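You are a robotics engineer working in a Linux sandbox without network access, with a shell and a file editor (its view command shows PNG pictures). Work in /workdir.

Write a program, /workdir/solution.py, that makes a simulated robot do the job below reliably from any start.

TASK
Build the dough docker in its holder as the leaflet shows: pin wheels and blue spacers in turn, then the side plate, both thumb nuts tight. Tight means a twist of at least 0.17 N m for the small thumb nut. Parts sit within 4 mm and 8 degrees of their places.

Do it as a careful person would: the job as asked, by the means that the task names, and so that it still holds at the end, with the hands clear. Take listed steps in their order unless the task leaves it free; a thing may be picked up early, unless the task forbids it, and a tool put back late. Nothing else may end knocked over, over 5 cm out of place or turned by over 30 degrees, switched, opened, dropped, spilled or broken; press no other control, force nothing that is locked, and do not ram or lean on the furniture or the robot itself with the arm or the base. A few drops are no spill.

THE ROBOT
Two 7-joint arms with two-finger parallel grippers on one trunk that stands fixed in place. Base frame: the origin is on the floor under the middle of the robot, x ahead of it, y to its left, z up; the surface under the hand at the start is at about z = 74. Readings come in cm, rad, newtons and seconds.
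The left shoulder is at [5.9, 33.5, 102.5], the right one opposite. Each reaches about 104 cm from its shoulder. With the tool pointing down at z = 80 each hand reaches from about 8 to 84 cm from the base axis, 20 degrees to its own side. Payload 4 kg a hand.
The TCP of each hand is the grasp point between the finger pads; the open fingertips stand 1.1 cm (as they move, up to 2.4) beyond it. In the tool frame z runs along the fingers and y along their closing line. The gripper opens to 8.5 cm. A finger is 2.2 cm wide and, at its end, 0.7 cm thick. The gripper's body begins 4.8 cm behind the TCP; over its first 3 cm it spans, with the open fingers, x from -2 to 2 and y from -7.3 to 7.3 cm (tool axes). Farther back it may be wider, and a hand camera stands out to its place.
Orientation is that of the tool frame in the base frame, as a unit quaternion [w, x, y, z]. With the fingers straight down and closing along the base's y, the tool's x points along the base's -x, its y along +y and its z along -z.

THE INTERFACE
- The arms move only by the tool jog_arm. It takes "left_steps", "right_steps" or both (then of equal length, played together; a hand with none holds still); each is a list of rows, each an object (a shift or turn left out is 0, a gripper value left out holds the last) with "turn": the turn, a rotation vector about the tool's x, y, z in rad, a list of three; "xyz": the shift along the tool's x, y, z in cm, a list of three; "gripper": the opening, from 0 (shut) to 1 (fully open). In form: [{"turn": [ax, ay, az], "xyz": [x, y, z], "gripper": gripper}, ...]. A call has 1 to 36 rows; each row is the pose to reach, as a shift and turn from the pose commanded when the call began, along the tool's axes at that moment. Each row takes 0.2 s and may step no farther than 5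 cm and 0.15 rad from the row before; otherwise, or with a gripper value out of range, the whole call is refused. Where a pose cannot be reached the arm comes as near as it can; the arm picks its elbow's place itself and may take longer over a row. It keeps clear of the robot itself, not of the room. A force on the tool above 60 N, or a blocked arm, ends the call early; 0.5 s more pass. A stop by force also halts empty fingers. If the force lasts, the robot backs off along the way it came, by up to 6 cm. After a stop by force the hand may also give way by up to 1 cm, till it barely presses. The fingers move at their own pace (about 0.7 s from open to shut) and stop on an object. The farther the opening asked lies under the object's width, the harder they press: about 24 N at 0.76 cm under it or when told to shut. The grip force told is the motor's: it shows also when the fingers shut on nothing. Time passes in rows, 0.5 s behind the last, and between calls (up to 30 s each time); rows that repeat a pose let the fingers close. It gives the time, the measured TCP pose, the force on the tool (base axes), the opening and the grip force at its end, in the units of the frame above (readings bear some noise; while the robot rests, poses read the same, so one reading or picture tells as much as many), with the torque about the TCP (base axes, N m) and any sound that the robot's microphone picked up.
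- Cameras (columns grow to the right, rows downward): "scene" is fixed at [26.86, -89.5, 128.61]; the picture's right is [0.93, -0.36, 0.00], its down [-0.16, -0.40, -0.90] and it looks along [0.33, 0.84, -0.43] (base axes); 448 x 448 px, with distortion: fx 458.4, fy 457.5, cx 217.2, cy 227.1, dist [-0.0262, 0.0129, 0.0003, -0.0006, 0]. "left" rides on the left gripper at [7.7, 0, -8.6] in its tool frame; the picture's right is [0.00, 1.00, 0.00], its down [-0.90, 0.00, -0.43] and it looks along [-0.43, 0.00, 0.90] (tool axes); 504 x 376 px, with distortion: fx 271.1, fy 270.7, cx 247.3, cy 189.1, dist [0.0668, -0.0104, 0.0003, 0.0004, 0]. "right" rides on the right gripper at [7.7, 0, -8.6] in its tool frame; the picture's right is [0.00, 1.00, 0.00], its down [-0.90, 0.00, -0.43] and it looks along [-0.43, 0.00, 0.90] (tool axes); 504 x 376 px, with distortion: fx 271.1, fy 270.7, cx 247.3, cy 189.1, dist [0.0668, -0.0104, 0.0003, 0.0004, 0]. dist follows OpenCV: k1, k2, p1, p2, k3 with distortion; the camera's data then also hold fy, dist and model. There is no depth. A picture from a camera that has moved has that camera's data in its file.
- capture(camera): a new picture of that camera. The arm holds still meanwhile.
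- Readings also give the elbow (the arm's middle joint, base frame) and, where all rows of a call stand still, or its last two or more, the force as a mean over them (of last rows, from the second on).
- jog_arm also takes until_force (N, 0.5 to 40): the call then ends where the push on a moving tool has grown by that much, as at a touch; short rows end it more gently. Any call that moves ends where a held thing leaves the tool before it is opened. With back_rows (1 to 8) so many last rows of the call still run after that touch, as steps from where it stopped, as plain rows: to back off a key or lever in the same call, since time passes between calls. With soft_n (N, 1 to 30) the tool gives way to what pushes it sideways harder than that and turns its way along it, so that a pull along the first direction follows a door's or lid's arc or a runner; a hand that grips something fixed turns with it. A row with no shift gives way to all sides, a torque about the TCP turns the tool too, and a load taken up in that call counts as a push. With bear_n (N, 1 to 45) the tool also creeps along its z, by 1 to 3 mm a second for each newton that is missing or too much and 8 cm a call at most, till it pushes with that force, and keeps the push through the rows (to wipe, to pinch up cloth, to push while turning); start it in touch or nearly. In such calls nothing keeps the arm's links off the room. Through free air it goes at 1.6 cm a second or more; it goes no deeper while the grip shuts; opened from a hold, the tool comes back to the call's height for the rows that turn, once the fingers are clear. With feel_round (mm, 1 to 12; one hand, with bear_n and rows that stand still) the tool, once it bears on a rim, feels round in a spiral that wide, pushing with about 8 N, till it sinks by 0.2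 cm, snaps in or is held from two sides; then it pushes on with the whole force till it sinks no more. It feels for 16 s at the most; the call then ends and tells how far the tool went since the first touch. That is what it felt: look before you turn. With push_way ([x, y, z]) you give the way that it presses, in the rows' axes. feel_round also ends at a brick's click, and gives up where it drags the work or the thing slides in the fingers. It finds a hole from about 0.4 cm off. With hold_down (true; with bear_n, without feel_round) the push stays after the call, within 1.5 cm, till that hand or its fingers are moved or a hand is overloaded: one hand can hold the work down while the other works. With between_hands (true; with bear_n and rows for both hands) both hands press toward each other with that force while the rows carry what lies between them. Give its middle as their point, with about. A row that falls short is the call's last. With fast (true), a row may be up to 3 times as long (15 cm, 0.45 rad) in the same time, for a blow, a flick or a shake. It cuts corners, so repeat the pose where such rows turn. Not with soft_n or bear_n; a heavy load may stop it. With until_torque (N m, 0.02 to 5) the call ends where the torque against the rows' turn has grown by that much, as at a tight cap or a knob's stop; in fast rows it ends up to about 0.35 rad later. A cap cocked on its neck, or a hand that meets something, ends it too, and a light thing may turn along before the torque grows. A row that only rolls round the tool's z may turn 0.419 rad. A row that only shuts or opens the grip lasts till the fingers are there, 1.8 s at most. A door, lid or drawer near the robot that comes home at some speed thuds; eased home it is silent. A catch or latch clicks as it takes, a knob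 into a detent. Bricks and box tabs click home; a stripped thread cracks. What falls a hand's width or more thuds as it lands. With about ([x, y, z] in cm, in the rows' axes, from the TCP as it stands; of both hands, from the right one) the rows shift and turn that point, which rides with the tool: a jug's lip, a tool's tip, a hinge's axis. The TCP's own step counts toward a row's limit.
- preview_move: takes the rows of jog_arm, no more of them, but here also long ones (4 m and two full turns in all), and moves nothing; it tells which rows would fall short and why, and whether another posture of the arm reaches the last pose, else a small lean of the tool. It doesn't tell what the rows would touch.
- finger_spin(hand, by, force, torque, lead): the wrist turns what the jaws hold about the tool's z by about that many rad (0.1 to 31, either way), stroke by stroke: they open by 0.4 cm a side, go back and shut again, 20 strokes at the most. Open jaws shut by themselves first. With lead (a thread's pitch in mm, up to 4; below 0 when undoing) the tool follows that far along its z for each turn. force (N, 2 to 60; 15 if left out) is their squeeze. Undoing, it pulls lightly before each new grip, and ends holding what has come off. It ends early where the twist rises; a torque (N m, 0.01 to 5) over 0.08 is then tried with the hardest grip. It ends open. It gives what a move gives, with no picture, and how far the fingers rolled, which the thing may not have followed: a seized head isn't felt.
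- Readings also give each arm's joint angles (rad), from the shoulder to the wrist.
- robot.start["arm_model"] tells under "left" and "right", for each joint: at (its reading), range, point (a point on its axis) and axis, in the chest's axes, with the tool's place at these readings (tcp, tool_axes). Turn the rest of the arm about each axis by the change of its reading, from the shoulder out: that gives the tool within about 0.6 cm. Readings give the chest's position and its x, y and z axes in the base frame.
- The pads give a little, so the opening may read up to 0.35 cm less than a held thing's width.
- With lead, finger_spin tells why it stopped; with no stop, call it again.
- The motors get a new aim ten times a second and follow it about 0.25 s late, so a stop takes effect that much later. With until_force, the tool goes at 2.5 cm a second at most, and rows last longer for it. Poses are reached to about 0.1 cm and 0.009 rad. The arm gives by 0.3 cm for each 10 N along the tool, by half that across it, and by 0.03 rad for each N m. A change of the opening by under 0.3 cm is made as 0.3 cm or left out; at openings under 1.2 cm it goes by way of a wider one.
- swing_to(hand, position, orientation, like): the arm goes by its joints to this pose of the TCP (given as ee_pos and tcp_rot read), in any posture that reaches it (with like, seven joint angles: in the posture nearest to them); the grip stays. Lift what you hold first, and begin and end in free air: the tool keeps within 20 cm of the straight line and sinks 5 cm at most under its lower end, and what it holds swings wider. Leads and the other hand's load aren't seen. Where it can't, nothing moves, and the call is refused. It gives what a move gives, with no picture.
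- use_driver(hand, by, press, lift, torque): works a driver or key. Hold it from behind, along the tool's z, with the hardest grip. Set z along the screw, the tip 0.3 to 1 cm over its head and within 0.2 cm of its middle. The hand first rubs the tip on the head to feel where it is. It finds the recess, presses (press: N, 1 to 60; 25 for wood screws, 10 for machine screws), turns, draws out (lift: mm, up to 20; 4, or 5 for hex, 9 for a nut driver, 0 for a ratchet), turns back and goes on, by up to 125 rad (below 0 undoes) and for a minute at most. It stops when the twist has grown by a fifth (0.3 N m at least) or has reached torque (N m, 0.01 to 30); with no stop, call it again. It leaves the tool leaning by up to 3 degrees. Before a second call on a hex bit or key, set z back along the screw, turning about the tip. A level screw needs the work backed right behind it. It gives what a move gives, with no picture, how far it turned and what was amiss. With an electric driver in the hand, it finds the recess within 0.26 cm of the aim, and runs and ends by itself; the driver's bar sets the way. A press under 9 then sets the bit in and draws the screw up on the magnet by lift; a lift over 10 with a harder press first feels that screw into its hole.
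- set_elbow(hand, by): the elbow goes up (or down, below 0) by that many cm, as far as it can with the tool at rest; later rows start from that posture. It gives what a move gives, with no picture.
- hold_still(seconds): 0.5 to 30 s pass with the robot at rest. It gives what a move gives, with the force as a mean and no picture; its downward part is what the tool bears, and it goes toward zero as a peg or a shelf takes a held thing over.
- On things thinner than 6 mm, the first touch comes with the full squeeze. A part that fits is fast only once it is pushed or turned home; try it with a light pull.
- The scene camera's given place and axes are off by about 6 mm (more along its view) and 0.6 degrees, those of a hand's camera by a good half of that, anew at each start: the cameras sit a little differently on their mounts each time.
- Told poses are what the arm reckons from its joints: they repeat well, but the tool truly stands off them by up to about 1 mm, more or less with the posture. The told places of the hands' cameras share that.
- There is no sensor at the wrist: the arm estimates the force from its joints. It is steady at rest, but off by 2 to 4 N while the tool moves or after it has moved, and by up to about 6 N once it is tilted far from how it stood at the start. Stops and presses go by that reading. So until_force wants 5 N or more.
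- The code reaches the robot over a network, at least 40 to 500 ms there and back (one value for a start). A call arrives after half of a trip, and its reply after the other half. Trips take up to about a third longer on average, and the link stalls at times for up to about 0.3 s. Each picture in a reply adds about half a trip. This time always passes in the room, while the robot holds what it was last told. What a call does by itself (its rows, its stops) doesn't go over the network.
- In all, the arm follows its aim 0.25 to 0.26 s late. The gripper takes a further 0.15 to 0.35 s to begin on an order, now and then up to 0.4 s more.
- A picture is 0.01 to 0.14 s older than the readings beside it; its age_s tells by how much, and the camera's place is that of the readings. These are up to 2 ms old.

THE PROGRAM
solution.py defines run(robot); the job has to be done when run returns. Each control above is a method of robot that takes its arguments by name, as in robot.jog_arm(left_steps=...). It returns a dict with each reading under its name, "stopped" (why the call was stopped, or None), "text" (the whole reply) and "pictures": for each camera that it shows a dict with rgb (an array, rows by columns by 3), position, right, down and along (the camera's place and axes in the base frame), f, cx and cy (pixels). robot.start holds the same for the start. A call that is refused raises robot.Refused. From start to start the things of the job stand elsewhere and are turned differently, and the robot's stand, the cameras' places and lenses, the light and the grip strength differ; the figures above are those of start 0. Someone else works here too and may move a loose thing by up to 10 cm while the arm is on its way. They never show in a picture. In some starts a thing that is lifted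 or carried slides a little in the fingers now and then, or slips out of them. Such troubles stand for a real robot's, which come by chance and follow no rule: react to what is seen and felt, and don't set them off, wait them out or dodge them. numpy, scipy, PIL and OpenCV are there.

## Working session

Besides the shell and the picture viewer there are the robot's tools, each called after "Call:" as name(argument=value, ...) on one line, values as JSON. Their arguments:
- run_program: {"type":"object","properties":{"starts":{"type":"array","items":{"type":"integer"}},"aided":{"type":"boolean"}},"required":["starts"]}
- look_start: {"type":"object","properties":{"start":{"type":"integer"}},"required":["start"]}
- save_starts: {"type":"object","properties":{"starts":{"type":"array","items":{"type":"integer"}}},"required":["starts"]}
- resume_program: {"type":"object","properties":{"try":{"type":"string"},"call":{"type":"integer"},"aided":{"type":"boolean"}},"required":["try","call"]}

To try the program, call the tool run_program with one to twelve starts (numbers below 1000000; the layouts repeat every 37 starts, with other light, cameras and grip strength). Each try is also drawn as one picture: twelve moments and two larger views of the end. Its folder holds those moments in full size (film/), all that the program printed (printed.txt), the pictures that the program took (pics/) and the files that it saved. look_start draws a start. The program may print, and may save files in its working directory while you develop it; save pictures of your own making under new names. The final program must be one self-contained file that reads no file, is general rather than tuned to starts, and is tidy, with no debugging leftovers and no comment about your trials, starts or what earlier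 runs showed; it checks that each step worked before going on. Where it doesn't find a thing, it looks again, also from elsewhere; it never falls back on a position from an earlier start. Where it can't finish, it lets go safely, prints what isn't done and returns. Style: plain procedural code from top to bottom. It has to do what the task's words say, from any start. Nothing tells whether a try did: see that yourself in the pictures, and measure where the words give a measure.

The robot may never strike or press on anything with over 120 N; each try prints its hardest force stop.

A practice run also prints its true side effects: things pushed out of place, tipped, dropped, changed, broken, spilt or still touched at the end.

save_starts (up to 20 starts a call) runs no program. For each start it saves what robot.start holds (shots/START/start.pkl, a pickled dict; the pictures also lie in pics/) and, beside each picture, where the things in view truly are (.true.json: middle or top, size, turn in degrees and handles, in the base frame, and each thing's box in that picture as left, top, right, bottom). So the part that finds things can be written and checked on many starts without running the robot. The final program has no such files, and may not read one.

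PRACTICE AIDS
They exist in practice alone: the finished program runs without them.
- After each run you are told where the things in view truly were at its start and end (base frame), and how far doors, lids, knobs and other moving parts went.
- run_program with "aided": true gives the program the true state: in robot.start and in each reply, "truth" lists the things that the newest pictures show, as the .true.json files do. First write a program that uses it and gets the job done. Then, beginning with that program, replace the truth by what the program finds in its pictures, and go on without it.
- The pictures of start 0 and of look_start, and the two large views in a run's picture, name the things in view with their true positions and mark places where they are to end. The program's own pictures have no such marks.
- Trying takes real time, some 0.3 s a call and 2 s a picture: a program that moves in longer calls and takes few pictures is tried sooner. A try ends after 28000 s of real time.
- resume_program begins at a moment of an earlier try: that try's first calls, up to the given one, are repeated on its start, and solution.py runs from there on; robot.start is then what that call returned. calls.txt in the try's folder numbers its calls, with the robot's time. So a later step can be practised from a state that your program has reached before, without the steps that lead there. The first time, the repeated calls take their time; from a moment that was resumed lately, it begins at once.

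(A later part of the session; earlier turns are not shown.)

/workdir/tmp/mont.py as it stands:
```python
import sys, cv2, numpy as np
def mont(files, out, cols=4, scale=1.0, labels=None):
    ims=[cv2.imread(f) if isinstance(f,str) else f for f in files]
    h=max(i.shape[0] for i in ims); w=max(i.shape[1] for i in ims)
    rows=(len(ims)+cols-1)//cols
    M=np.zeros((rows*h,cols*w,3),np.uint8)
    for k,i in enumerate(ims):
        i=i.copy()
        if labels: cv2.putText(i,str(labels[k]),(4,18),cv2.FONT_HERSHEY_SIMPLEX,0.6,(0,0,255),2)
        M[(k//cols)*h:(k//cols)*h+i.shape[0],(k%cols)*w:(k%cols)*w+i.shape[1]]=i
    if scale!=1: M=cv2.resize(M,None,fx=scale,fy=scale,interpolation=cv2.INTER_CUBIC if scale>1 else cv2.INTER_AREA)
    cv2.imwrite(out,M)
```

View /workdir/start0/pics/000_scene.png

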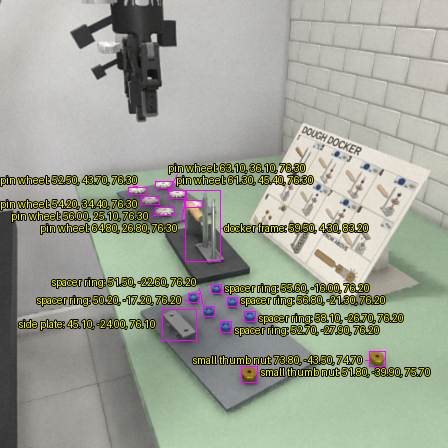

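```bash
cd /workdir; ls runs/004_start0 runs/007_start0 runs/008_start0 runs/009_start0; tail -40 runs/009_start0/printed.txt | cut -c1-260
```

```text
runs/004_start0:
calls.txt
film
film.png
pics
printed.txt
snap001_gripside.pkl
snap002_gripfront.pkl
snap003_fing.pkl
snap004_gripfront.pkl
snap005_fing.pkl
snap006_gripfront.pkl
snap007_fing.pkl
snap008_gripfront.pkl
snap009_fing.pkl
snap010_gripside.pkl
snap011_spacers.pkl
snap012_spacers.pkl
snap013_spacers.pkl
snap014_spacers.pkl
snap015_spacers.pkl
snap016_spacers.pkl
snap017_spacers.pkl
snap018_spacers.pkl
snap019_spacers.pkl
snap020_rod.pkl
snap021_rod.pkl
snap022_rod.pkl
snap023_rod.pkl
snap024_rod.pkl
snap025_rod.pkl
snap026_rod.pkl
snap027_wheels.pkl
snap028_wheels.pkl
snap029_wheels.pkl
snap030_wheels.pkl
snap031_wheels.pkl
snap032_wheels.pkl
solution.py

runs/007_start0:
calls.txt
film
film.png
pics
printed.txt
snap001_pre.pkl
snap002_grip.pkl
snap003_lift.pkl
snap004_over.pkl
snap005_down.pkl
snap006_pre.pkl
snap007_grip.pkl
snap008_lift.pkl
snap009_over.pkl
snap010_down.pkl
snap011_over.pkl
snap012_down.pkl
snap013_over.pkl
snap014_down.pkl
snap015_over.pkl
snap016_down.pkl
snap017_over.pkl
snap018_down.pkl
snap019_over.pkl
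snap020_down.pkl
snap021_over.pkl
snap022_down.pkl
snap023_over.pkl
snap024_down.pkl
snap025_over.pkl
snap026_down.pkl
snap027_over.pkl
snap028_down.pkl
snap029_over.pkl
snap030_down.pkl
solution.py

runs/008_start0:
calls.txt
film
film.png
pics
printed.txt
snap001_stack.pkl
snap002_pl.pkl
snap003_pl.pkl
snap004_pl.pkl
snap005_pl.pkl
snap006_pl.pkl
snap007_pl.pkl
snap008_pl.pkl
snap009_pl.pkl
snap010_pl.pkl
snap011_nut.pkl
snap012_nut.pkl
snap013_nut.pkl
snap014_nut.pkl
snap015_nut.pkl
snap016_nut.pkl
snap017_nut.pkl
snap018_nut.pkl
snap019_nut.pkl
snap020_nut.pkl
solution.py

runs/009_start0:
calls.txt
film
film.png
pics
printed.txt
snap001_nut.pkl
snap002_nut.pkl
snap003_nut.pkl
snap004_nut.pkl
snap005_nut.pkl
snap006_nut.pkl
solution.py
grip 838.7 [ 60.81 -27.2  108.34] e [ 218.58 -483.08   -1.32] F [-1.2, 2.2, 0.7] M [-0.36, -0.13, -0.22] w 1.49 0.0 [-0.41  1.12 -2.02  1.11  1.4   2.01  3.06]  
hold 840.5 [ 60.81 -27.2  108.34] e [ 218.58 -483.08   -1.32] F [-1.2, 2.3, 0.8] M [-0.38, -0.13, -0.22] w 1.49 0.1 [-0.41  1.12 -2.02  1.11  1.4   2.01  3.06]  
grip 842.1 [ 60.81 -27.2  108.34] e [ 218.58 -483.08   -1.32] F [-1.2, 2.2, 0.8] M [-0.35, -0.13, -0.2] w 3.29 0.1 [-0.41  1.12 -2.02  1.11  1.4   2.01  3.06]  
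hold open 843.9 [ 60.81 -27.2  108.34] e [ 218.58 -483.08   -1.32] F [-1.2, 2.2, 0.8] M [-0.36, -0.13, -0.22] w 3.29 0.0 [-0.41  1.12 -2.02  1.11  1.4   2.01  3.06]  
grip 845.5 [ 60.81 -27.2  108.34] e [ 218.58 -483.08   -1.32] F [-1.3, 2.2, 0.8] M [-0.36, -0.13, -0.22] w 0.0 19.3 [-0.41  1.12 -2.02  1.11  1.4   2.01  3.06]  
stroke 1.7 847.1 [ 59.02 -27.26 108.41] e [ 188.36 -495.64   -0.62] F [-0.5, 0.0, 0.5] M [0.17, 0.01, -0.21] w 0.0 19.2 [-0.46  1.07 -1.95  1.18  1.29  1.95  2.97]  
   T small thumb nut [59.5, -3.9, 90.3] -5.0 0 [89.5, 91.0]
hold 849.3 [ 59.03 -27.25 108.4 ] e [ 188.46 -495.54   -0.72] F [-0.6, 0.0, 0.5] M [0.16, -0.01, -0.21] w 0.0 19.7 [-0.46  1.07 -1.95  1.18  1.29  1.95  2.97]  
grip 850.9 [ 59.03 -27.25 108.4 ] e [ 188.46 -495.54   -0.72] F [-0.5, -0.1, 0.5] M [0.18, 0.01, -0.21] w 3.29 0.0 [-0.46  1.07 -1.95  1.18  1.29  1.95  2.97]  
hold open 852.7 [ 59.03 -27.25 108.4 ] e [ 188.46 -495.54   -0.72] F [-0.5, -0.1, 0.5] M [0.18, 0.01, -0.21] w 3.29 0.0 [-0.46  1.07 -1.95  1.18  1.29  1.95  2.97]  
grip 854.3 [ 59.03 -27.25 108.4 ] e [ 188.46 -495.54   -0.72] F [-0.6, -0.1, 0.5] M [0.16, 0.0, -0.21] w 0.0 19.4 [-0.46  1.07 -1.95  1.18  1.29  1.95  2.97]  
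stroke 1.8 855.9 [ 57.35 -27.16 108.43] e [ 158.65 -505.84   -0.42] F [0.0, -0.7, -0.7] M [0.19, -0.06, -0.12] w 0.0 19.4 [-0.51  1.   -1.87  1.25  1.19  1.87  2.9 ]  
   T small thumb nut [59.5, -3.9, 90.3] -5.0 0 [89.5, 91.0]
hold 858.1 [ 57.36 -27.15 108.41] e [ 158.75 -505.74   -0.62] F [0.0, -0.8, -0.7] M [0.2, -0.07, -0.11] w 0.0 18.8 [-0.51  1.   -1.87  1.25  1.19  1.87  2.9 ]  
grip 859.8 [ 57.36 -27.15 108.41] e [ 158.75 -505.74   -0.62] F [0.0, -0.8, -0.8] M [0.2, -0.06, -0.11] w 3.29 0.0 [-0.51  1.   -1.87  1.25  1.19  1.87  2.9 ]  
hold open 861.5 [ 57.36 -27.15 108.41] e [ 158.75 -505.74   -0.62] F [-0.1, -0.8, -0.8] M [0.2, -0.06, -0.11] w 3.29 0.1 [-0.51  1.   -1.87  1.25  1.19  1.87  2.9 ]  
grip 863.1 [ 57.36 -27.15 108.41] e [ 158.75 -505.74   -0.62] F [0.0, -0.8, -0.7] M [0.21, -0.06, -0.12] w 0.0 19.2 [-0.51  1.   -1.87  1.25  1.19  1.87  2.9 ]  
stroke 1.6 864.7 [ 55.66 -26.99 108.38] e [ 128.08 -514.55   -0.92] F [0.1, 0.7, 0.4] M [0.04, 0.0, -0.17] w 0.0 18.7 [-0.54  0.97 -1.85  1.31  1.14  1.84  2.8 ]  
   T small thumb nut [59.5, -3.9, 90.3] -5.0 0 [89.5, 91.0]
hold 867.0 [ 55.67 -26.98 108.38] e [ 128.18 -514.45   -0.92] F [0.2, 0.8, 0.4] M [0.03, 0.0, -0.18] w 0.0 19.2 [-0.54  0.97 -1.85  1.31  1.14  1.84  2.8 ]  
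grip 868.4 [ 55.67 -26.98 108.38] e [ 128.18 -514.45   -0.92] F [0.2, 0.8, 0.5] M [0.02, 0.01, -0.17] w 3.29 0.0 [-0.54  0.97 -1.85  1.31  1.14  1.84  2.8 ]  
hold open 870.1 [ 55.67 -26.98 108.38] e [ 128.18 -514.45   -0.92] F [0.1, 0.8, 0.4] M [0.03, -0.01, -0.18] w 3.29 0.0 [-0.54  0.97 -1.85  1.31  1.14  1.84  2.8 ]  
grip 871.5 [ 55.67 -26.98 108.38] e [ 128.18 -514.45   -0.92] F [0.2, 0.8, 0.4] M [0.04, 0.0, -0.18] w 0.0 19.6 [-0.54  0.97 -1.85  1.31  1.14  1.84  2.8 ]  
stroke 1.7 873.1 [ 53.92 -26.68 108.38] e [  96.42 -521.01   -0.92] F [-0.6, 1.0, -2.3] M [0.01, -0.09, -0.2] w 0.0 18.7 [-0.56  0.94 -1.86  1.37  1.1   1.82  2.7 ]  
   T small thumb nut [59.5, -3.9, 90.3] -5.0 0 [89.5, 91.0]
hold 875.4 [ 53.93 -26.68 108.37] e [  96.52 -521.01   -1.02] F [-0.6, 1.0, -2.4] M [0.01, -0.09, -0.2] w 0.0 19.3 [-0.56  0.94 -1.86  1.37  1.1   1.82  2.7 ]  
grip 877.0 [ 53.93 -26.68 108.37] e [  96.52 -521.01   -1.02] F [-0.6, 0.9, -2.4] M [0.01, -0.1, -0.2] w 3.29 0.0 [-0.56  0.94 -1.86  1.37  1.1   1.82  2.7 ]  
hold open 878.8 [ 53.93 -26.68 108.37] e [  96.52 -521.01   -1.02] F [-0.6, 1.0, -2.3] M [0.0, -0.11, -0.2] w 3.29 0.1 [-0.56  0.94 -1.86  1.37  1.1   1.82  2.7 ]  
grip 880.4 [ 53.93 -26.68 108.37] e [  96.52 -521.01   -1.02] F [-0.6, 1.0, -2.4] M [0.01, -0.1, -0.21] w 0.0 19.2 [-0.56  0.94 -1.86  1.37  1.1   1.82  2.7 ]  
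stroke 1.7 882.0 [ 52.23 -26.33 108.4 ] e [  64.71 -526.2    -0.72] F [0.7, 0.9, -0.6] M [-0.14, 0.13, -0.19] w 0.0 19.6 [-0.58  0.92 -1.86  1.42  1.07  1.81  2.6 ]  
   T small thumb nut [59.5, -3.9, 90.3] -5.0 0 [89.5, 91.0]
hold 884.3 [ 52.24 -26.33 108.38] e [  64.81 -526.2    -0.92] F [0.8, 1.0, -0.7] M [-0.15, 0.13, -0.2] w 0.0 19.0 [-0.58  0.92 -1.86  1.42  1.07  1.81  2.6 ]  
grip 885.8 [ 52.24 -26.34 108.38] e [  64.81 -526.3    -0.92] F [0.8, 1.0, -0.7] M [-0.15, 0.12, -0.2] w 3.29 0.0 [-0.58  0.92 -1.86  1.42  1.07  1.81  2.6 ]  
hold open 887.6 [ 52.24 -26.34 108.38] e [  64.81 -526.3    -0.92] F [0.8, 0.9, -0.7] M [-0.16, 0.12, -0.2] w 3.29 0.0 [-0.58  0.92 -1.86  1.42  1.07  1.81  2.6 ]  
grip 889.2 [ 52.24 -26.34 108.38] e [  64.81 -526.3    -0.92] F [0.8, 1.0, -0.6] M [-0.16, 0.12, -0.2] w 0.0 19.7 [-0.58  0.92 -1.86  1.42  1.07  1.81  2.6 ]  
stroke 1.6 890.8 [ 50.54 -25.85 108.37] e [  32.51 -529.19   -1.02] F [0.1, 1.4, 0.0] M [-0.11, -0.16, -0.19] w 0.0 19.1 [-0.59  0.89 -1.86  1.46  1.03  1.79  2.51]  
   T small thumb nut [59.5, -3.9, 90.3] -5.0 0 [89.5, 91.0]
grip 892.9 [ 50.55 -25.85 108.35] e [  32.61 -529.19   -1.22] F [0.1, 1.3, -0.1] M [-0.08, -0.17, -0.2] w 3.29 0.1 [-0.59  0.89 -1.86  1.46  1.03  1.79  2.51]  
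 895.9 [59.41  1.49 95.95] e [-0.9  3.1 -0.5] F [1.3, 0.6, -0.3] M [-0.23, 0.25, -0.15] w 3.29 0.0 [ 0.18  1.13 -1.47  0.99  1.29  1.68  2.39]  
 897.7 [66.61  6.03 96.6 ] e [146.1 340.3 -14. ] F [-0.5, 0.9, -1.3] M [-0.2, -0.07, -0.28] w 3.29 0.0 [ 0.59  1.24 -1.3   0.04  1.35  1.8   2.6 ]  
```

```bash
cd /workdir; cat > tmp/sm.py <<'E'
import sys,pickle,glob; sys.path.insert(0,'tmp')
from mont import *
def sm(fs,out,cols=3,scale=1):
    ims=[pickle.load(open(f,'rb'))['p']['rgb'][...,::-1].copy() for f in fs]
    mont(ims,out,cols,scale,[f.split('/')[-1][4:-4] for f in fs])
if __name__=='__main__': sm(sys.argv[2:],sys.argv[1])
E
python3 tmp/sm.py tmp/a.png runs/004_start0/snap02[0-8]*.pkl
python3 tmp/sm.py tmp/b.png runs/007_start0/snap00[1-9]*.pkl
python3 tmp/sm.py tmp/c.png runs/008_start0/snap00[1246]*.pkl runs/008_start0/snap01[0-4]*.pkl
```

```text
(no output)
```

View /workdir/tmp/a.png

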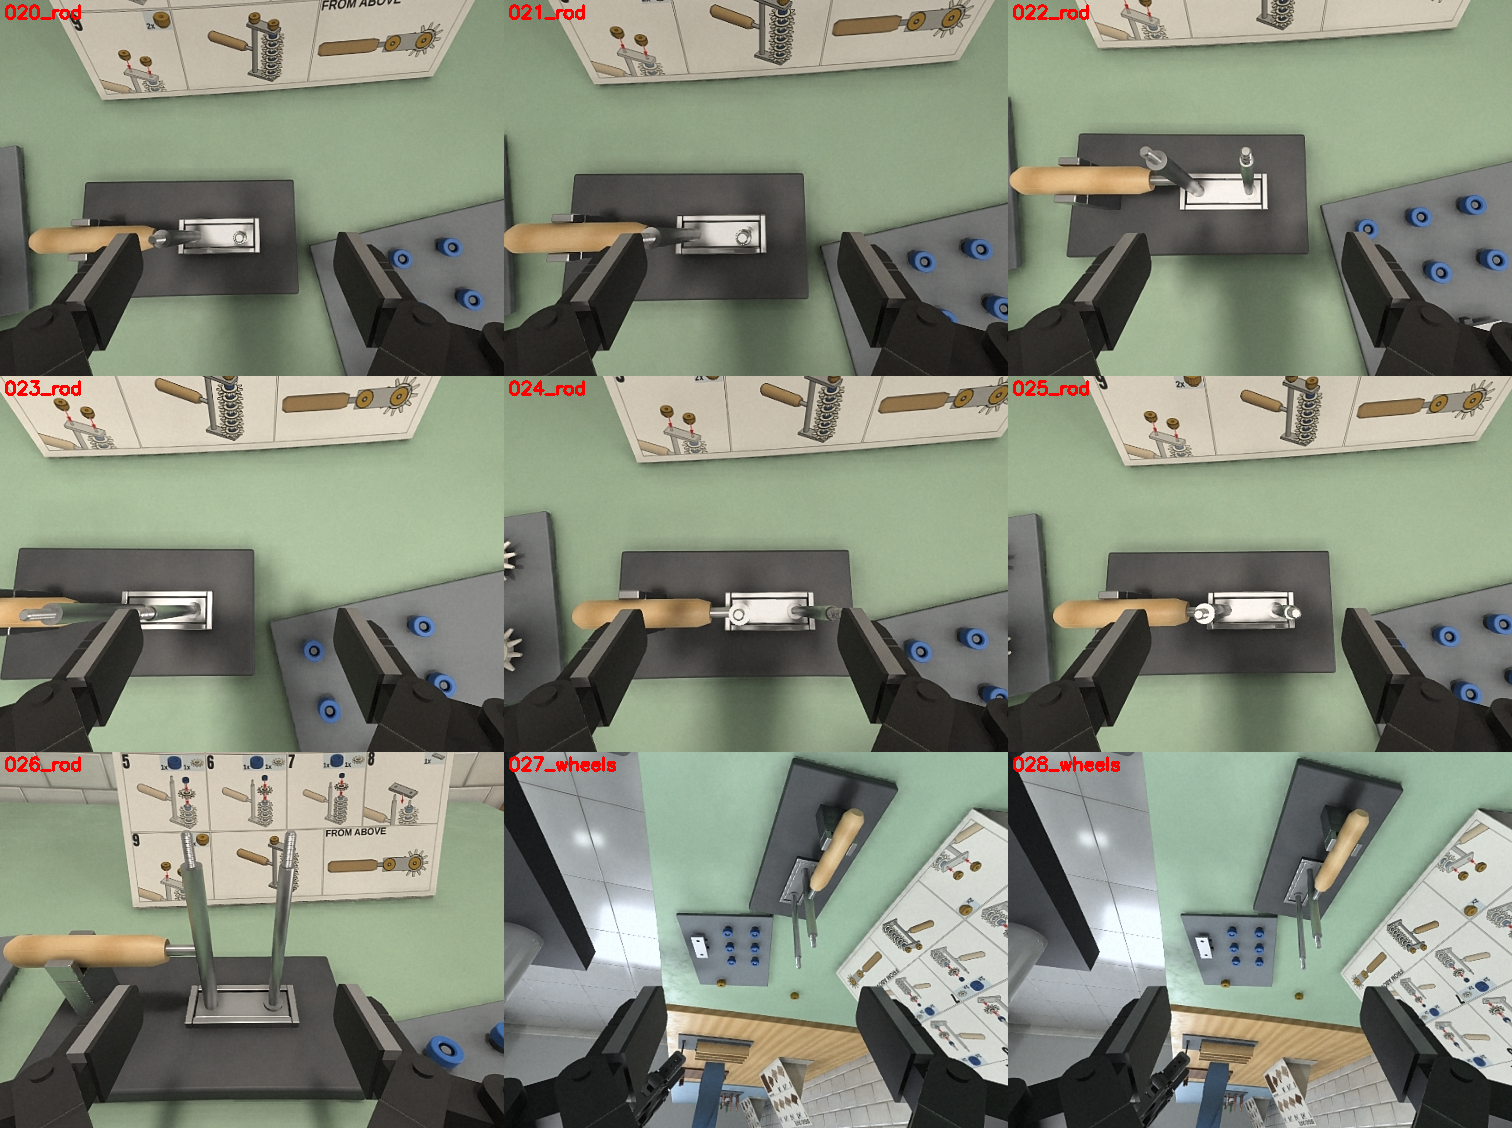

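View /workdir/tmp/b.png

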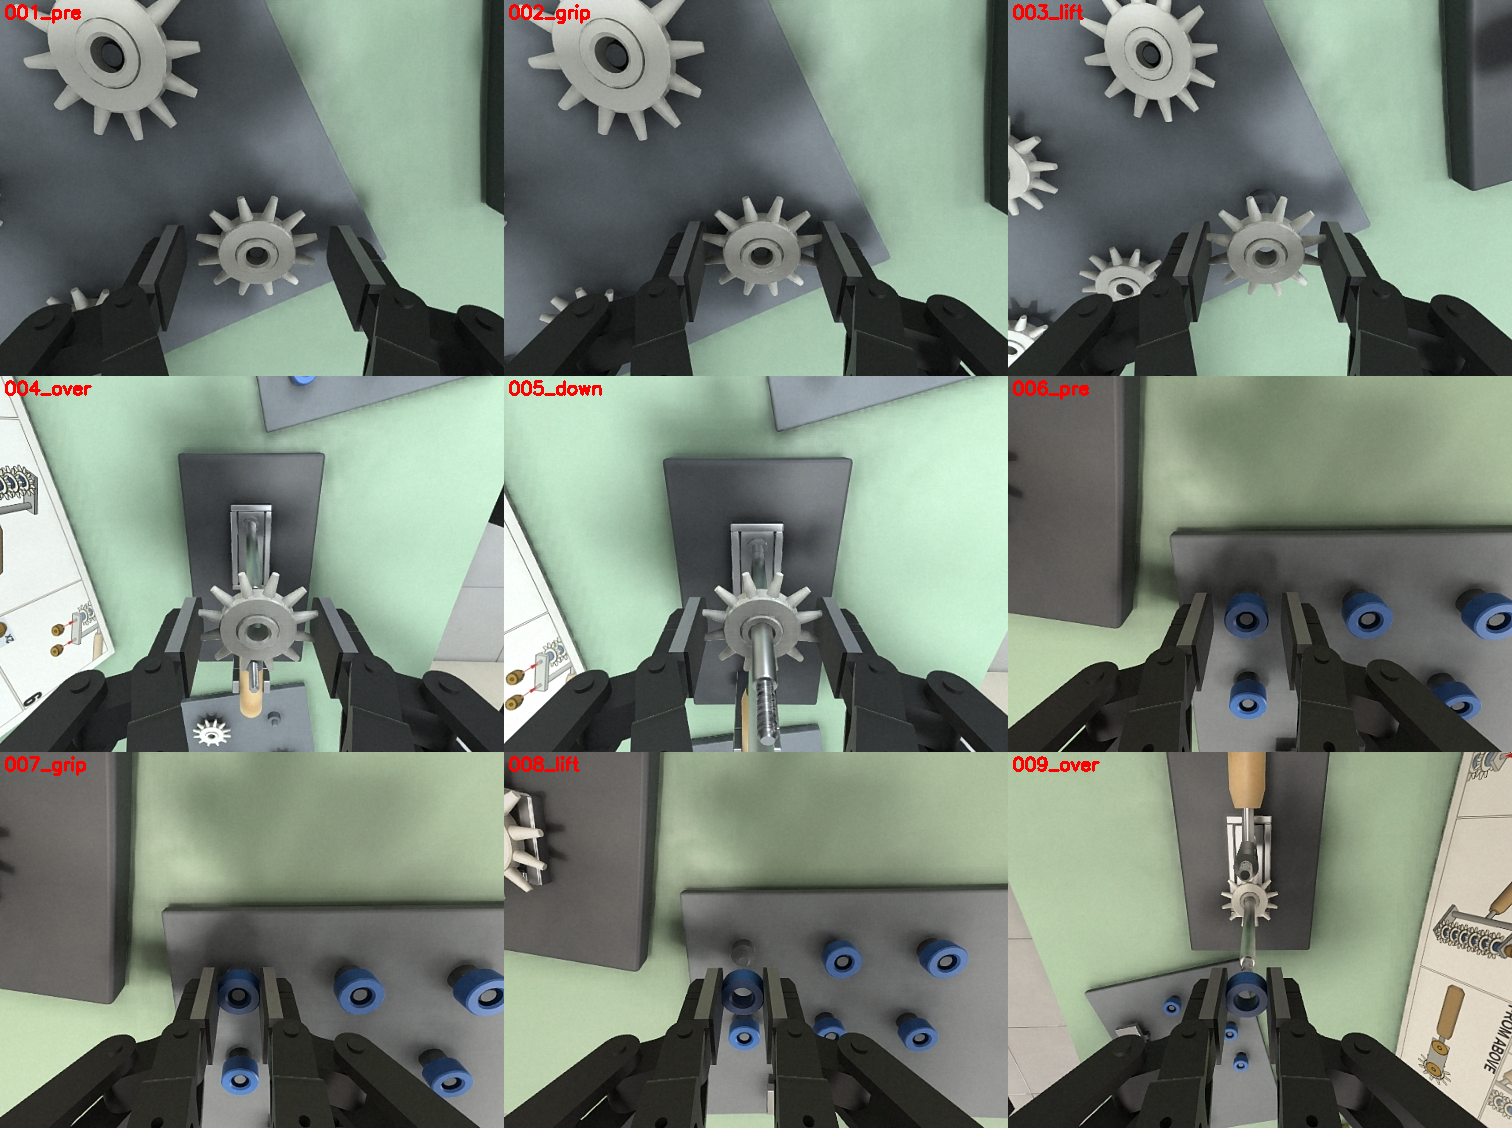

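View /workdir/tmp/c.png

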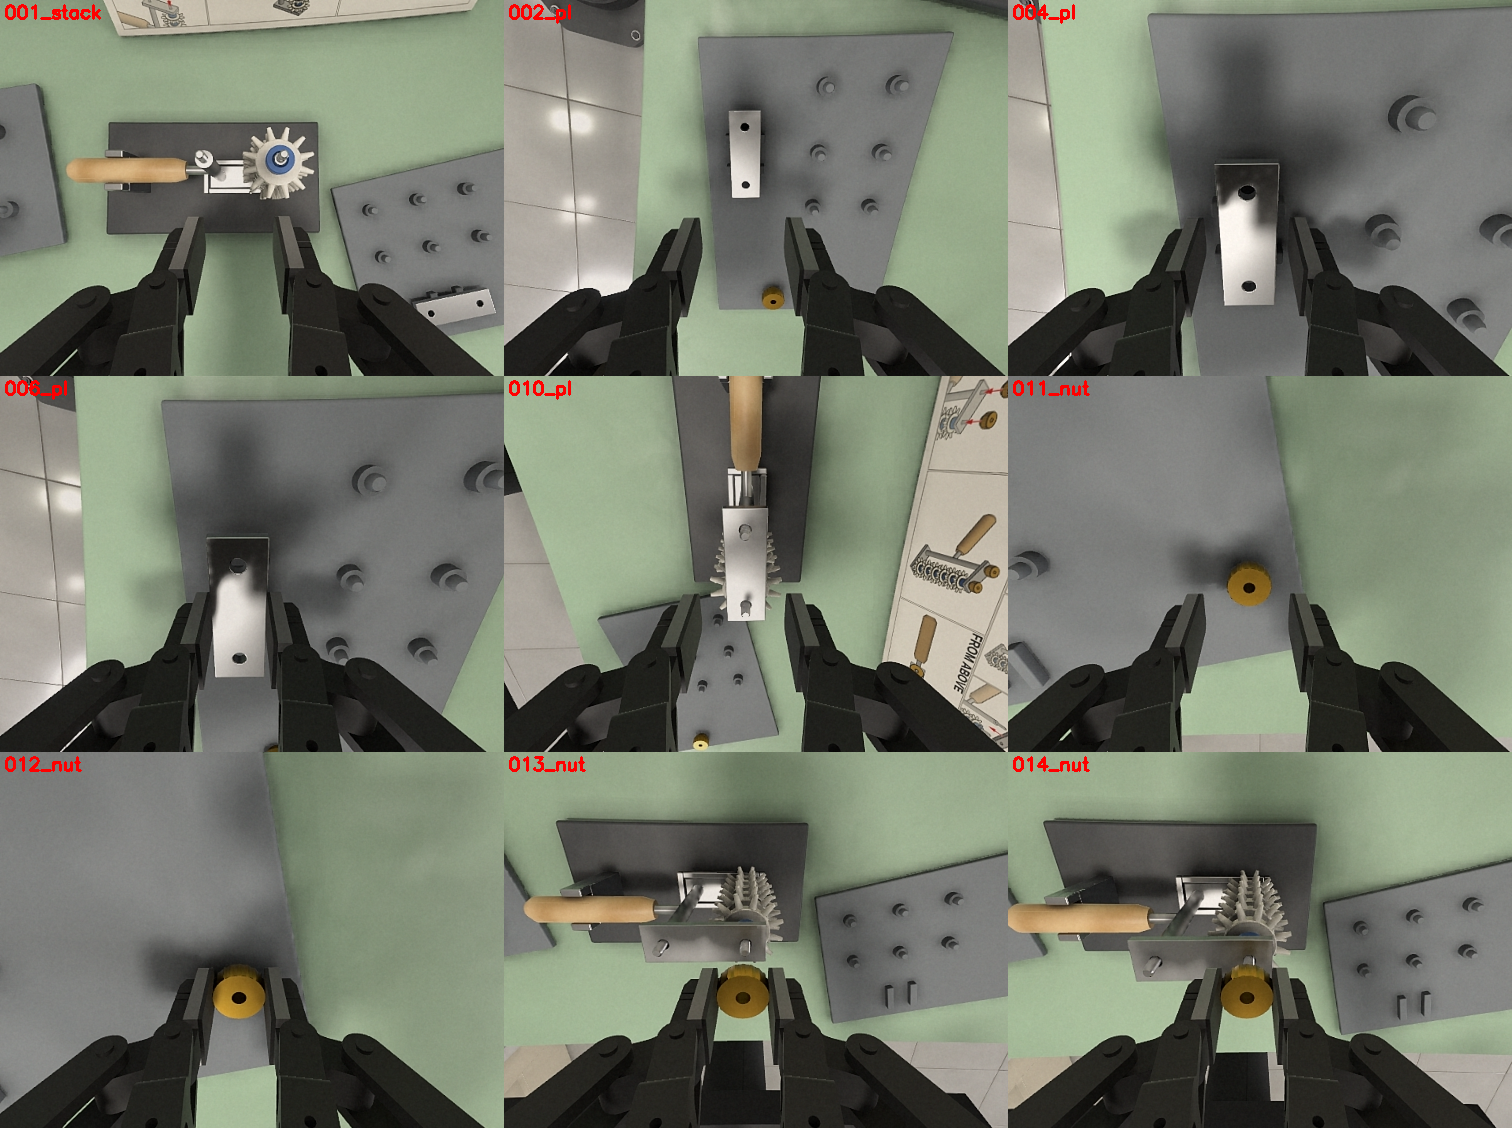

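```bash
cd /workdir; grep -n "" runs/009_start0/printed.txt | sed -n 38,125p | cut -c1-235; sed -n 255,275p runs/009_start0/calls.txt | cut -c1-150
```

```text
38:   T small thumb nut [59.5, -4.0, 90.8] -165.0 0 [90.1, 91.6]
39:   T docker frame [59.5, 4.2, 83.3] -90.0 0 [75.8, 90.7]
40: 387.5 [59.55 -4.07 92.83] e [ 0.5 -0.5  0. ] F [0.2, 0.8, -0.3] M [-0.04, 0.1, -0.1] w 2.33 23.3 [ 0.17  0.94 -0.83  1.    0.64  1.43  2.17]  
41:stroke 31.3 392.7 [59.52 -3.96 92.78] e [0.2 0.6 0.3] F [0.5, -0.3, -0.6] M [0.21, 0.12, -0.17] w 2.33 23.9 [ 0.89  0.96  1.03  1.03 -0.79  1.51 -2.04]  
42:   T small thumb nut [59.5, -4.0, 90.8] -91.0 0 [90.0, 91.5]
43:   T docker frame [59.5, 4.2, 83.2] -90.0 0 [75.8, 90.7]
44:grip 394.5 [59.52 -3.97 92.79] e [0.2 0.5 0.4] F [-0.2, -0.3, 0.1] M [0.12, 0.14, -0.2] w 3.36 0.0 [ 0.89  0.96  1.03  1.03 -0.79  1.51 -2.04]  
45:stroke 4.3 399.6 [59.55 -4.   92.81] e [0.5 0.2 0.6] F [-1.8, 0.5, -0.2] M [-0.12, -0.14, -0.26] w 3.36 0.1 [ 0.12  1.01 -1.05  0.99  0.83  1.51  2.09]  
46:grip 401.0 [59.52 -4.   92.76] e [0.2 0.2 0.1] F [-1.5, -0.6, 0.0] M [-0.07, -0.02, -0.26] w 2.47 19.2 [ 0.12  1.01 -1.05  0.99  0.83  1.51  2.09]  
47:stroke 65.0 408.8 [59.54 -4.01 92.65] e [ 0.4   0.1  -0.21] F [-1.6, 0.3, -0.5] M [-0.03, -0.03, -0.1] w 2.47 20.1 [ 0.93  1.02  1.2   1.04 -0.92  1.58 -1.98]  
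48:   T small thumb nut [59.5, -4.0, 90.7] -14.0 0 [89.9, 91.4]
49:   T docker frame [59.5, 4.2, 83.2] -90.0 0 [75.8, 90.7]
50:grip 410.6 [59.55 -4.01 92.66] e [ 0.5   0.1  -0.11] F [-1.0, 0.5, -0.5] M [-0.03, -0.08, -0.12] w 3.29 0.1 [ 0.93  1.02  1.2   1.04 -0.92  1.58 -1.98]  
51:stroke 4.9 415.6 [59.56 -4.03 92.73] e [ 0.6  -0.1   0.59] F [-0.3, -0.7, -1.4] M [0.03, -0.02, -0.09] w 3.29 0.1 [ 0.1   1.05 -1.15  0.99  0.92  1.54  2.05]  
52:grip 417.0 [59.56 -4.05 92.69] e [ 0.6  -0.3   0.19] F [-1.1, -1.2, -0.5] M [-0.06, -0.08, 0.0] w 2.47 21.2 [ 0.1   1.05 -1.15  0.99  0.92  1.54  2.05]  
53:stroke 39.9 422.2 [59.53 -3.99 92.63] e [0.3  0.3  0.39] F [-1.0, -0.5, 0.0] M [0.0, -0.08, -0.09] w 2.47 21.5 [ 0.9   0.97  1.07  1.04 -0.82  1.52 -2.02]  
54:grip 423.6 [59.53 -4.   92.63] e [0.3  0.2  0.39] F [-0.8, -0.2, 0.1] M [-0.01, -0.08, -0.07] w 3.29 0.0 [ 0.9   0.97  1.07  1.04 -0.82  1.52 -2.02]  
55:stroke 3.0 428.6 [59.57 -3.98 92.63] e [0.7  0.4  0.39] F [0.3, 0.8, 0.4] M [-0.23, 0.05, -0.13] w 3.29 0.0 [ 0.09  1.06 -1.18  0.99  0.94  1.55  2.05]  
56:grip 430.8 [59.54 -4.01 92.57] e [ 0.4   0.1  -0.21] F [-1.4, 0.9, -1.2] M [-0.28, -0.15, -0.13] w 2.33 22.9 [ 0.1   1.06 -1.18  1.    0.94  1.55  2.04]  
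57:stroke 45.3 435.8 [59.56 -3.98 92.5 ] e [ 0.6   0.4  -0.12] F [0.4, -0.2, 1.8] M [-0.2, 0.01, -0.13] w 2.33 23.6 [ 0.93  1.02  1.2   1.04 -0.92  1.57 -1.98]  
58:grip 437.2 [59.57 -3.98 92.51] e [ 0.7   0.4  -0.02] F [0.5, 0.3, 1.9] M [-0.17, 0.02, -0.12] w 3.36 0.0 [ 0.93  1.02  1.2   1.04 -0.92  1.57 -1.98]  
59:stroke 4.0 442.2 [59.56 -4.01 92.6 ] e [0.6  0.1  0.88] F [0.0, 0.5, -1.1] M [-0.12, 0.01, -0.23] w 3.31 0.0 [ 0.1   1.05 -1.15  1.    0.92  1.54  2.05]  
60:grip 443.6 [59.55 -4.04 92.56] e [ 0.5  -0.2   0.48] F [0.2, -0.3, -0.7] M [-0.09, 0.09, -0.15] w 2.47 20.0 [ 0.1   1.05 -1.15  1.    0.92  1.54  2.05]  
61:stroke 39.2 448.7 [59.59 -4.   92.46] e [0.9  0.2  0.28] F [-1.3, -0.8, -0.3] M [0.01, -0.12, -0.36] w 2.33 23.5 [ 0.9   0.97  1.07  1.03 -0.81  1.52 -2.03]  
62:grip 450.1 [59.6  -4.   92.47] e [1.   0.2  0.38] F [-0.9, -0.3, -0.6] M [-0.01, -0.05, -0.33] w 3.36 0.1 [ 0.9   0.97  1.06  1.03 -0.81  1.52 -2.03]  
63:stroke 4.5 455.1 [59.55 -4.02 92.45] e [0.5  0.   0.18] F [0.5, 0.2, -1.0] M [0.01, 0.15, -0.2] w 3.36 0.0 [ 0.09  1.06 -1.19  1.    0.95  1.55  2.04]  
64:grip 456.6 [59.54 -3.99 92.42] e [ 0.4   0.3  -0.12] F [0.3, 0.9, -0.4] M [-0.15, 0.05, -0.22] w 2.47 19.9 [ 0.09  1.06 -1.18  1.    0.95  1.55  2.04]  
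65:stroke 34.7 462.1 [59.54 -4.02 92.31] e [ 0.4   0.   -0.43] F [0.4, 0.3, -1.2] M [0.11, -0.04, -0.18] w 2.33 23.5 [ 0.93  1.02  1.2   1.04 -0.93  1.57 -1.97]  
66:grip 463.4 [59.52 -4.   92.37] e [0.2  0.2  0.17] F [1.3, 0.0, -1.5] M [0.07, 0.08, -0.18] w 3.31 0.0 [ 0.93  1.02  1.2   1.04 -0.92  1.57 -1.97]  
67:stroke 4.1 468.4 [59.54 -3.99 92.34] e [ 0.4   0.3  -0.13] F [-1.9, -0.7, -0.9] M [0.09, -0.2, -0.18] w 3.31 0.1 [ 0.09  1.07 -1.18  1.    0.94  1.55  2.04]  
68:grip 469.8 [59.54 -3.96 92.33] e [ 0.4   0.6  -0.23] F [-0.9, 0.8, -0.9] M [-0.05, -0.12, -0.22] w 2.47 20.6 [ 0.09  1.06 -1.18  1.    0.94  1.55  2.04]  
69:stroke 35.6 476.1 [59.53 -4.01 92.15] e [ 0.3   0.1  -1.23] F [0.8, 2.4, 0.2] M [-0.06, 0.07, -0.21] w 2.33 22.6 [ 0.93  1.02  1.19  1.05 -0.92  1.56 -1.97]  
70:grip 478.4 [59.54 -4.01 92.27] e [ 0.4   0.1  -0.03] F [0.8, 1.2, -0.8] M [-0.16, 0.19, -0.14] w 3.31 0.0 [ 0.93  1.02  1.19  1.05 -0.92  1.57 -1.97]  
71:stroke 5.1 483.4 [59.58 -4.01 92.25] e [ 0.8   0.1  -0.23] F [-1.4, 0.0, -1.4] M [0.11, -0.23, -0.19] w 3.31 0.1 [ 0.09  1.07 -1.19  1.    0.95  1.55  2.04]  
72:grip 484.8 [59.56 -4.04 92.29] e [ 0.6  -0.2   0.17] F [-1.2, -0.9, -0.3] M [0.09, -0.26, -0.37] w 2.47 21.2 [ 0.09  1.06 -1.18  1.    0.95  1.55  2.03]  
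73:stroke 9.5 486.4 [59.55 -4.03 92.27] e [ 0.5  -0.1   0.77] F [0.2, 0.9, -0.9] M [-0.09, -0.01, -0.19] w 2.47 20.6 [ 0.18  0.94 -0.8   1.    0.63  1.42  1.66] stopped in row 2 (right hand): the torque grew by the amount asked; the co
74:   T small thumb nut [59.5, -3.9, 90.3] 16.0 0 [89.5, 91.0]
75:   T docker frame [59.5, 4.3, 83.2] -90.0 0 [75.8, 90.7]
76:hold 488.7 [59.56 -4.03 92.27] e [0.1 0.  0. ] F [-0.3, 2.1, -1.1] M [-0.08, 0.02, -0.2] w 2.47 20.2 [ 0.18  0.94 -0.8   1.    0.63  1.42  1.66]  
77:grip 490.1 [59.56 -4.04 92.27] e [ 0.1 -0.1  0. ] F [0.2, 0.7, -1.0] M [-0.02, 0.1, -0.21] w 3.29 0.0 [ 0.18  0.94 -0.8   1.    0.63  1.42  1.66]  
78:hold open 491.9 [59.56 -4.04 92.27] e [ 0.1 -0.1  0. ] F [0.2, 0.5, -1.1] M [-0.01, 0.1, -0.22] w 3.29 0.0 [ 0.18  0.94 -0.8   1.    0.63  1.42  1.66]  
79:grip 493.3 [59.56 -4.03 92.27] e [0.1 0.  0. ] F [0.2, 0.6, -0.9] M [-0.02, 0.11, -0.21] w 2.47 24.0 [ 0.18  0.94 -0.8   1.    0.63  1.42  1.66]  
80:stroke 9.9 494.9 [59.55 -4.04 92.27] e [ 0.01 -0.07  0.  ] F [0.0, 1.7, -1.5] M [-0.17, 0.04, -0.14] w 2.47 24.1 [ 0.19  0.94 -0.79  1.    0.62  1.41  1.6 ]  
81:   T small thumb nut [59.5, -3.9, 90.3] 12.0 0 [89.5, 91.0]
82:hold 497.2 [59.55 -4.04 92.27] e [ 0.01 -0.07  0.  ] F [0.0, 1.7, -1.5] M [-0.19, 0.03, -0.15] w 2.47 23.7 [ 0.19  0.94 -0.79  1.    0.62  1.41  1.6 ]  
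83:grip 498.9 [59.56 -4.04 92.27] e [ 0.11 -0.07  0.  ] F [0.2, 1.7, -1.5] M [-0.18, 0.02, -0.16] w 3.29 0.1 [ 0.19  0.94 -0.79  1.    0.62  1.41  1.6 ]  
84:hold open 500.7 [59.56 -4.04 92.27] e [ 0.11 -0.07  0.  ] F [0.2, 1.8, -1.5] M [-0.2, 0.02, -0.16] w 3.29 0.1 [ 0.19  0.94 -0.79  1.    0.62  1.41  1.6 ]  
85:grip 502.0 [59.56 -4.04 92.27] e [ 0.11 -0.07  0.  ] F [0.7, 1.8, -1.5] M [-0.18, 0.1, -0.18] w 2.47 23.6 [ 0.19  0.94 -0.79  1.    0.62  1.41  1.6 ]  
86:stroke 10.2 503.6 [59.55 -4.04 92.27] e [ 0.02 -0.04  0.  ] F [0.2, -0.9, -2.0] M [-0.14, 0.13, -0.19] w 2.47 24.1 [ 0.19  0.93 -0.78  1.    0.61  1.41  1.55]  
87:   T small thumb nut [59.5, -3.9, 90.3] 9.0 0 [89.5, 91.0]
88:hold 505.9 [59.55 -4.04 92.27] e [ 0.02 -0.04  0.  ] F [0.1, -0.7, -2.0] M [-0.14, 0.13, -0.2] w 2.47 23.6 [ 0.19  0.93 -0.78  1.    0.61  1.41  1.55]  
89:grip 507.3 [59.56 -4.04 92.28] e [ 0.12 -0.04  0.1 ] F [0.3, -0.5, -2.0] M [-0.14, 0.13, -0.21] w 3.29 0.0 [ 0.19  0.93 -0.78  1.    0.61  1.41  1.55]  
90:hold open 509.1 [59.55 -4.04 92.27] e [ 0.02 -0.04  0.  ] F [0.2, -0.6, -1.9] M [-0.14, 0.12, -0.21] w 3.29 0.0 [ 0.19  0.93 -0.78  1.    0.61  1.41  1.55]  
91:grip 510.5 [59.56 -4.04 92.28] e [ 0.12 -0.04  0.1 ] F [0.6, -0.2, -2.2] M [-0.19, 0.17, -0.22] w 2.47 24.1 [ 0.19  0.93 -0.78  1.    0.61  1.41  1.55]  
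92:stroke 9.5 512.1 [59.55 -4.05 92.28] e [ 0.03 -0.11  0.1 ] F [0.8, 1.3, -0.4] M [-0.27, 0.26, -0.13] w 2.47 24.1 [ 0.2   0.93 -0.76  1.    0.59  1.41  1.49]  
93:   T small thumb nut [59.5, -3.9, 90.3] 5.0 0 [89.5, 91.0]
94:hold 514.3 [59.55 -4.05 92.28] e [ 0.03 -0.11  0.1 ] F [0.8, 1.2, -0.4] M [-0.28, 0.27, -0.14] w 2.47 23.7 [ 0.2   0.93 -0.76  1.    0.59  1.41  1.49]  
95:grip 516.0 [59.55 -4.04 92.28] e [ 0.03 -0.01  0.1 ] F [0.9, 1.3, -0.4] M [-0.27, 0.27, -0.14] w 3.29 0.0 [ 0.2   0.93 -0.76  1.    0.59  1.41  1.49]  
96:hold open 517.8 [59.55 -4.04 92.28] e [ 0.03 -0.01  0.1 ] F [0.9, 1.4, -0.4] M [-0.28, 0.28, -0.14] w 3.29 0.1 [ 0.2   0.93 -0.76  1.    0.59  1.41  1.49]  
97:grip 519.2 [59.55 -4.05 92.28] e [ 0.03 -0.11  0.1 ] F [1.1, 1.4, -0.4] M [-0.28, 0.3, -0.15] w 2.47 23.3 [ 0.2   0.93 -0.76  1.    0.59  1.41  1.49]  
98:stroke 7.1 520.8 [59.55 -4.05 92.28] e [ 0.04 -0.08  0.1 ] F [1.0, 1.4, -0.5] M [-0.23, 0.24, -0.24] w 2.47 23.2 [ 0.2   0.92 -0.75  1.    0.58  1.4   1.44]  
99:   T small thumb nut [59.5, -3.9, 90.3] 2.0 0 [89.5, 91.0]
100:hold 523.0 [59.55 -4.05 92.28] e [ 0.04 -0.08  0.1 ] F [0.9, 1.4, -0.5] M [-0.22, 0.22, -0.24] w 2.47 23.9 [ 0.2   0.92 -0.75  1.    0.58  1.4   1.44]  
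101:grip 524.6 [59.55 -4.05 92.29] e [ 0.04 -0.08  0.2 ] F [1.0, 1.5, -0.5] M [-0.24, 0.23, -0.24] w 3.29 0.0 [ 0.2   0.92 -0.75  1.    0.58  1.4   1.44]  
102:hold open 526.4 [59.55 -4.05 92.28] e [ 0.04 -0.08  0.1 ] F [1.1, 1.5, -0.5] M [-0.23, 0.24, -0.25] w 3.29 0.0 [ 0.2   0.92 -0.75  1.    0.58  1.4   1.44]  
103:grip 527.8 [59.55 -4.05 92.29] e [ 0.04 -0.08  0.2 ] F [0.9, 1.4, -0.6] M [-0.25, 0.2, -0.24] w 2.47 24.2 [ 0.2   0.92 -0.75  1.    0.58  1.4   1.44]  
104:stroke 7.3 529.3 [59.55 -4.06 92.29] e [ 0.05 -0.16  0.2 ] F [1.2, 1.7, 0.3] M [-0.29, 0.24, -0.22] w 2.47 23.9 [ 0.2   0.92 -0.74  1.    0.57  1.4   1.38]  
105:   T small thumb nut [59.5, -3.9, 90.3] -1.0 0 [89.5, 91.0]
106:hold 531.6 [59.55 -4.06 92.29] e [ 0.05 -0.16  0.2 ] F [1.1, 1.7, 0.3] M [-0.29, 0.25, -0.23] w 2.47 23.6 [ 0.2   0.92 -0.74  1.    0.57  1.4   1.38]  
107:grip 533.0 [59.55 -4.06 92.29] e [ 0.05 -0.16  0.2 ] F [1.2, 1.6, 0.2] M [-0.29, 0.25, -0.24] w 3.29 0.1 [ 0.2   0.92 -0.74  1.    0.57  1.4   1.38]  
108:hold open 534.8 [59.55 -4.06 92.29] e [ 0.05 -0.16  0.2 ] F [1.2, 1.6, 0.3] M [-0.29, 0.25, -0.24] w 3.29 0.0 [ 0.2   0.92 -0.74  1.    0.57  1.4   1.38]  
109:grip 536.2 [59.55 -4.06 92.29] e [ 0.05 -0.16  0.2 ] F [1.1, 1.8, 0.6] M [-0.31, 0.22, -0.25] w 2.47 23.3 [ 0.2   0.92 -0.74  1.    0.57  1.4   1.38]  
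110:stroke 8.5 537.8 [59.55 -4.06 92.29] e [ 0.07 -0.13  0.2 ] F [0.9, 0.9, -0.5] M [-0.02, 0.1, -0.17] w 2.47 23.9 [ 0.21  0.92 -0.72  1.    0.56  1.4   1.33]  
111:   T small thumb nut [59.5, -3.9, 90.3] -5.0 0 [89.5, 91.0]
112:grip 539.7 [59.55 -4.06 92.29] e [ 0.07 -0.13  0.2 ] F [1.0, 0.9, -0.4] M [-0.02, 0.12, -0.18] w 3.29 0.0 [ 0.21  0.92 -0.72  1.    0.56  1.4   1.33]  
113: 541.4 [59.52 -3.98 95.98] e [ 0.2  0.4 -0.2] F [1.5, 0.9, -0.3] M [-0.2, 0.34, -0.15] w 3.29 0.1 [ 0.22  0.89 -0.73  0.93  0.55  1.48  1.35]  
114: 545.8 [ 65.95 -21.8   95.07] e [-78.5 217.   10.7] F [-0.8, -0.6, 0.0] M [0.12, 0.01, -0.16] w 3.96 0.1 [-0.3   1.29 -1.83  1.21  1.54  1.8   3.07]  
115: 546.8 [ 66.94 -21.08  93.14] e [-61.55 224.2  134.73] F [-0.2, 1.0, 0.2] M [-0.27, -0.08, -0.22] w 3.96 0.1 [-0.28  1.32 -1.8   1.19  1.56  1.77  3.06]  
116: 548.0 [ 67.87 -20.64  91.03] e [-52.25 228.6  143.63] F [-2.0, 0.4, -0.9] M [-0.13, -0.27, -0.08] w 3.96 0.0 [-0.27  1.33 -1.75  1.18  1.56  1.72  3.06]  
117:grip 549.6 [ 67.85 -20.67  91.04] e [-52.45 228.3  143.73] F [-1.7, 0.8, -1.9] M [-0.12, -0.27, -0.16] w 1.49 0.1 [-0.28  1.33 -1.75  1.19  1.56  1.72  3.06]  
118: 551.5 [ 66.56 -21.55  93.59] e [-65.35 219.5  139.23] F [-0.8, 0.6, -1.3] M [-0.09, -0.15, -0.31] w 1.49 0.1 [-0.3   1.29 -1.77  1.21  1.51  1.74  3.05]  
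119: 553.3 [ 59.8  -26.44 106.5 ] e [-140.   170.6  115. ] F [0.0, 1.1, 1.0] M [-0.21, 0.08, -0.09] w 1.49 0.1 [-0.43  1.09 -1.93  1.24  1.35  1.92  3.06]  
120: 554.5 [ 60.25 -26.63 106.59] e [   7.86 -271.06  104.23] F [-1.1, -0.3, 0.3] M [-0.02, -0.15, -0.11] w 1.49 0.1 [-0.39  1.18 -2.08  1.23  1.49  2.05  3.05]  
121:nut offset 0
122: 556.3 [ 61.11 -25.99 104.74] e [  16.46 -264.66  107.73] F [2.2, -1.0, -0.5] M [0.08, 0.26, -0.11] w 1.49 0.0 [-0.39  1.19 -2.02  1.24  1.48  1.99  3.05]  
123: 559.3 [ 61.99 -25.42 102.99] e [  25.26 -258.96  110.23] F [0.0, 0.1, 0.2] M [-0.04, -0.03, 0.06] w 1.49 0.0 [-0.38  1.2  -1.97  1.25  1.48  1.94  3.05]  
124:   T small thumb nut [59.5, -3.9, 90.3] -5.0 0 [89.5, 91.0]
125:   T docker frame [59.5, 4.3, 83.2] -90.0 0 [75.8, 90.7]
255 491.9 s hold_still
256 493.3 s jog_arm
257 494.9 s jog_arm
258 495.2 s capture
259 497.2 s hold_still
260 498.9 s jog_arm
261 500.7 s hold_still
262 502.0 s jog_arm
263 503.6 s jog_arm
264 503.9 s capture
265 505.9 s hold_still
266 507.3 s jog_arm
267 509.1 s hold_still
268 510.5 s jog_arm
269 512.1 s jog_arm
270 512.4 s capture
271 514.3 s hold_still
272 516.0 s jog_arm
273 517.8 s hold_still
274 519.2 s jog_arm
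275 520.8 s jog_arm
```

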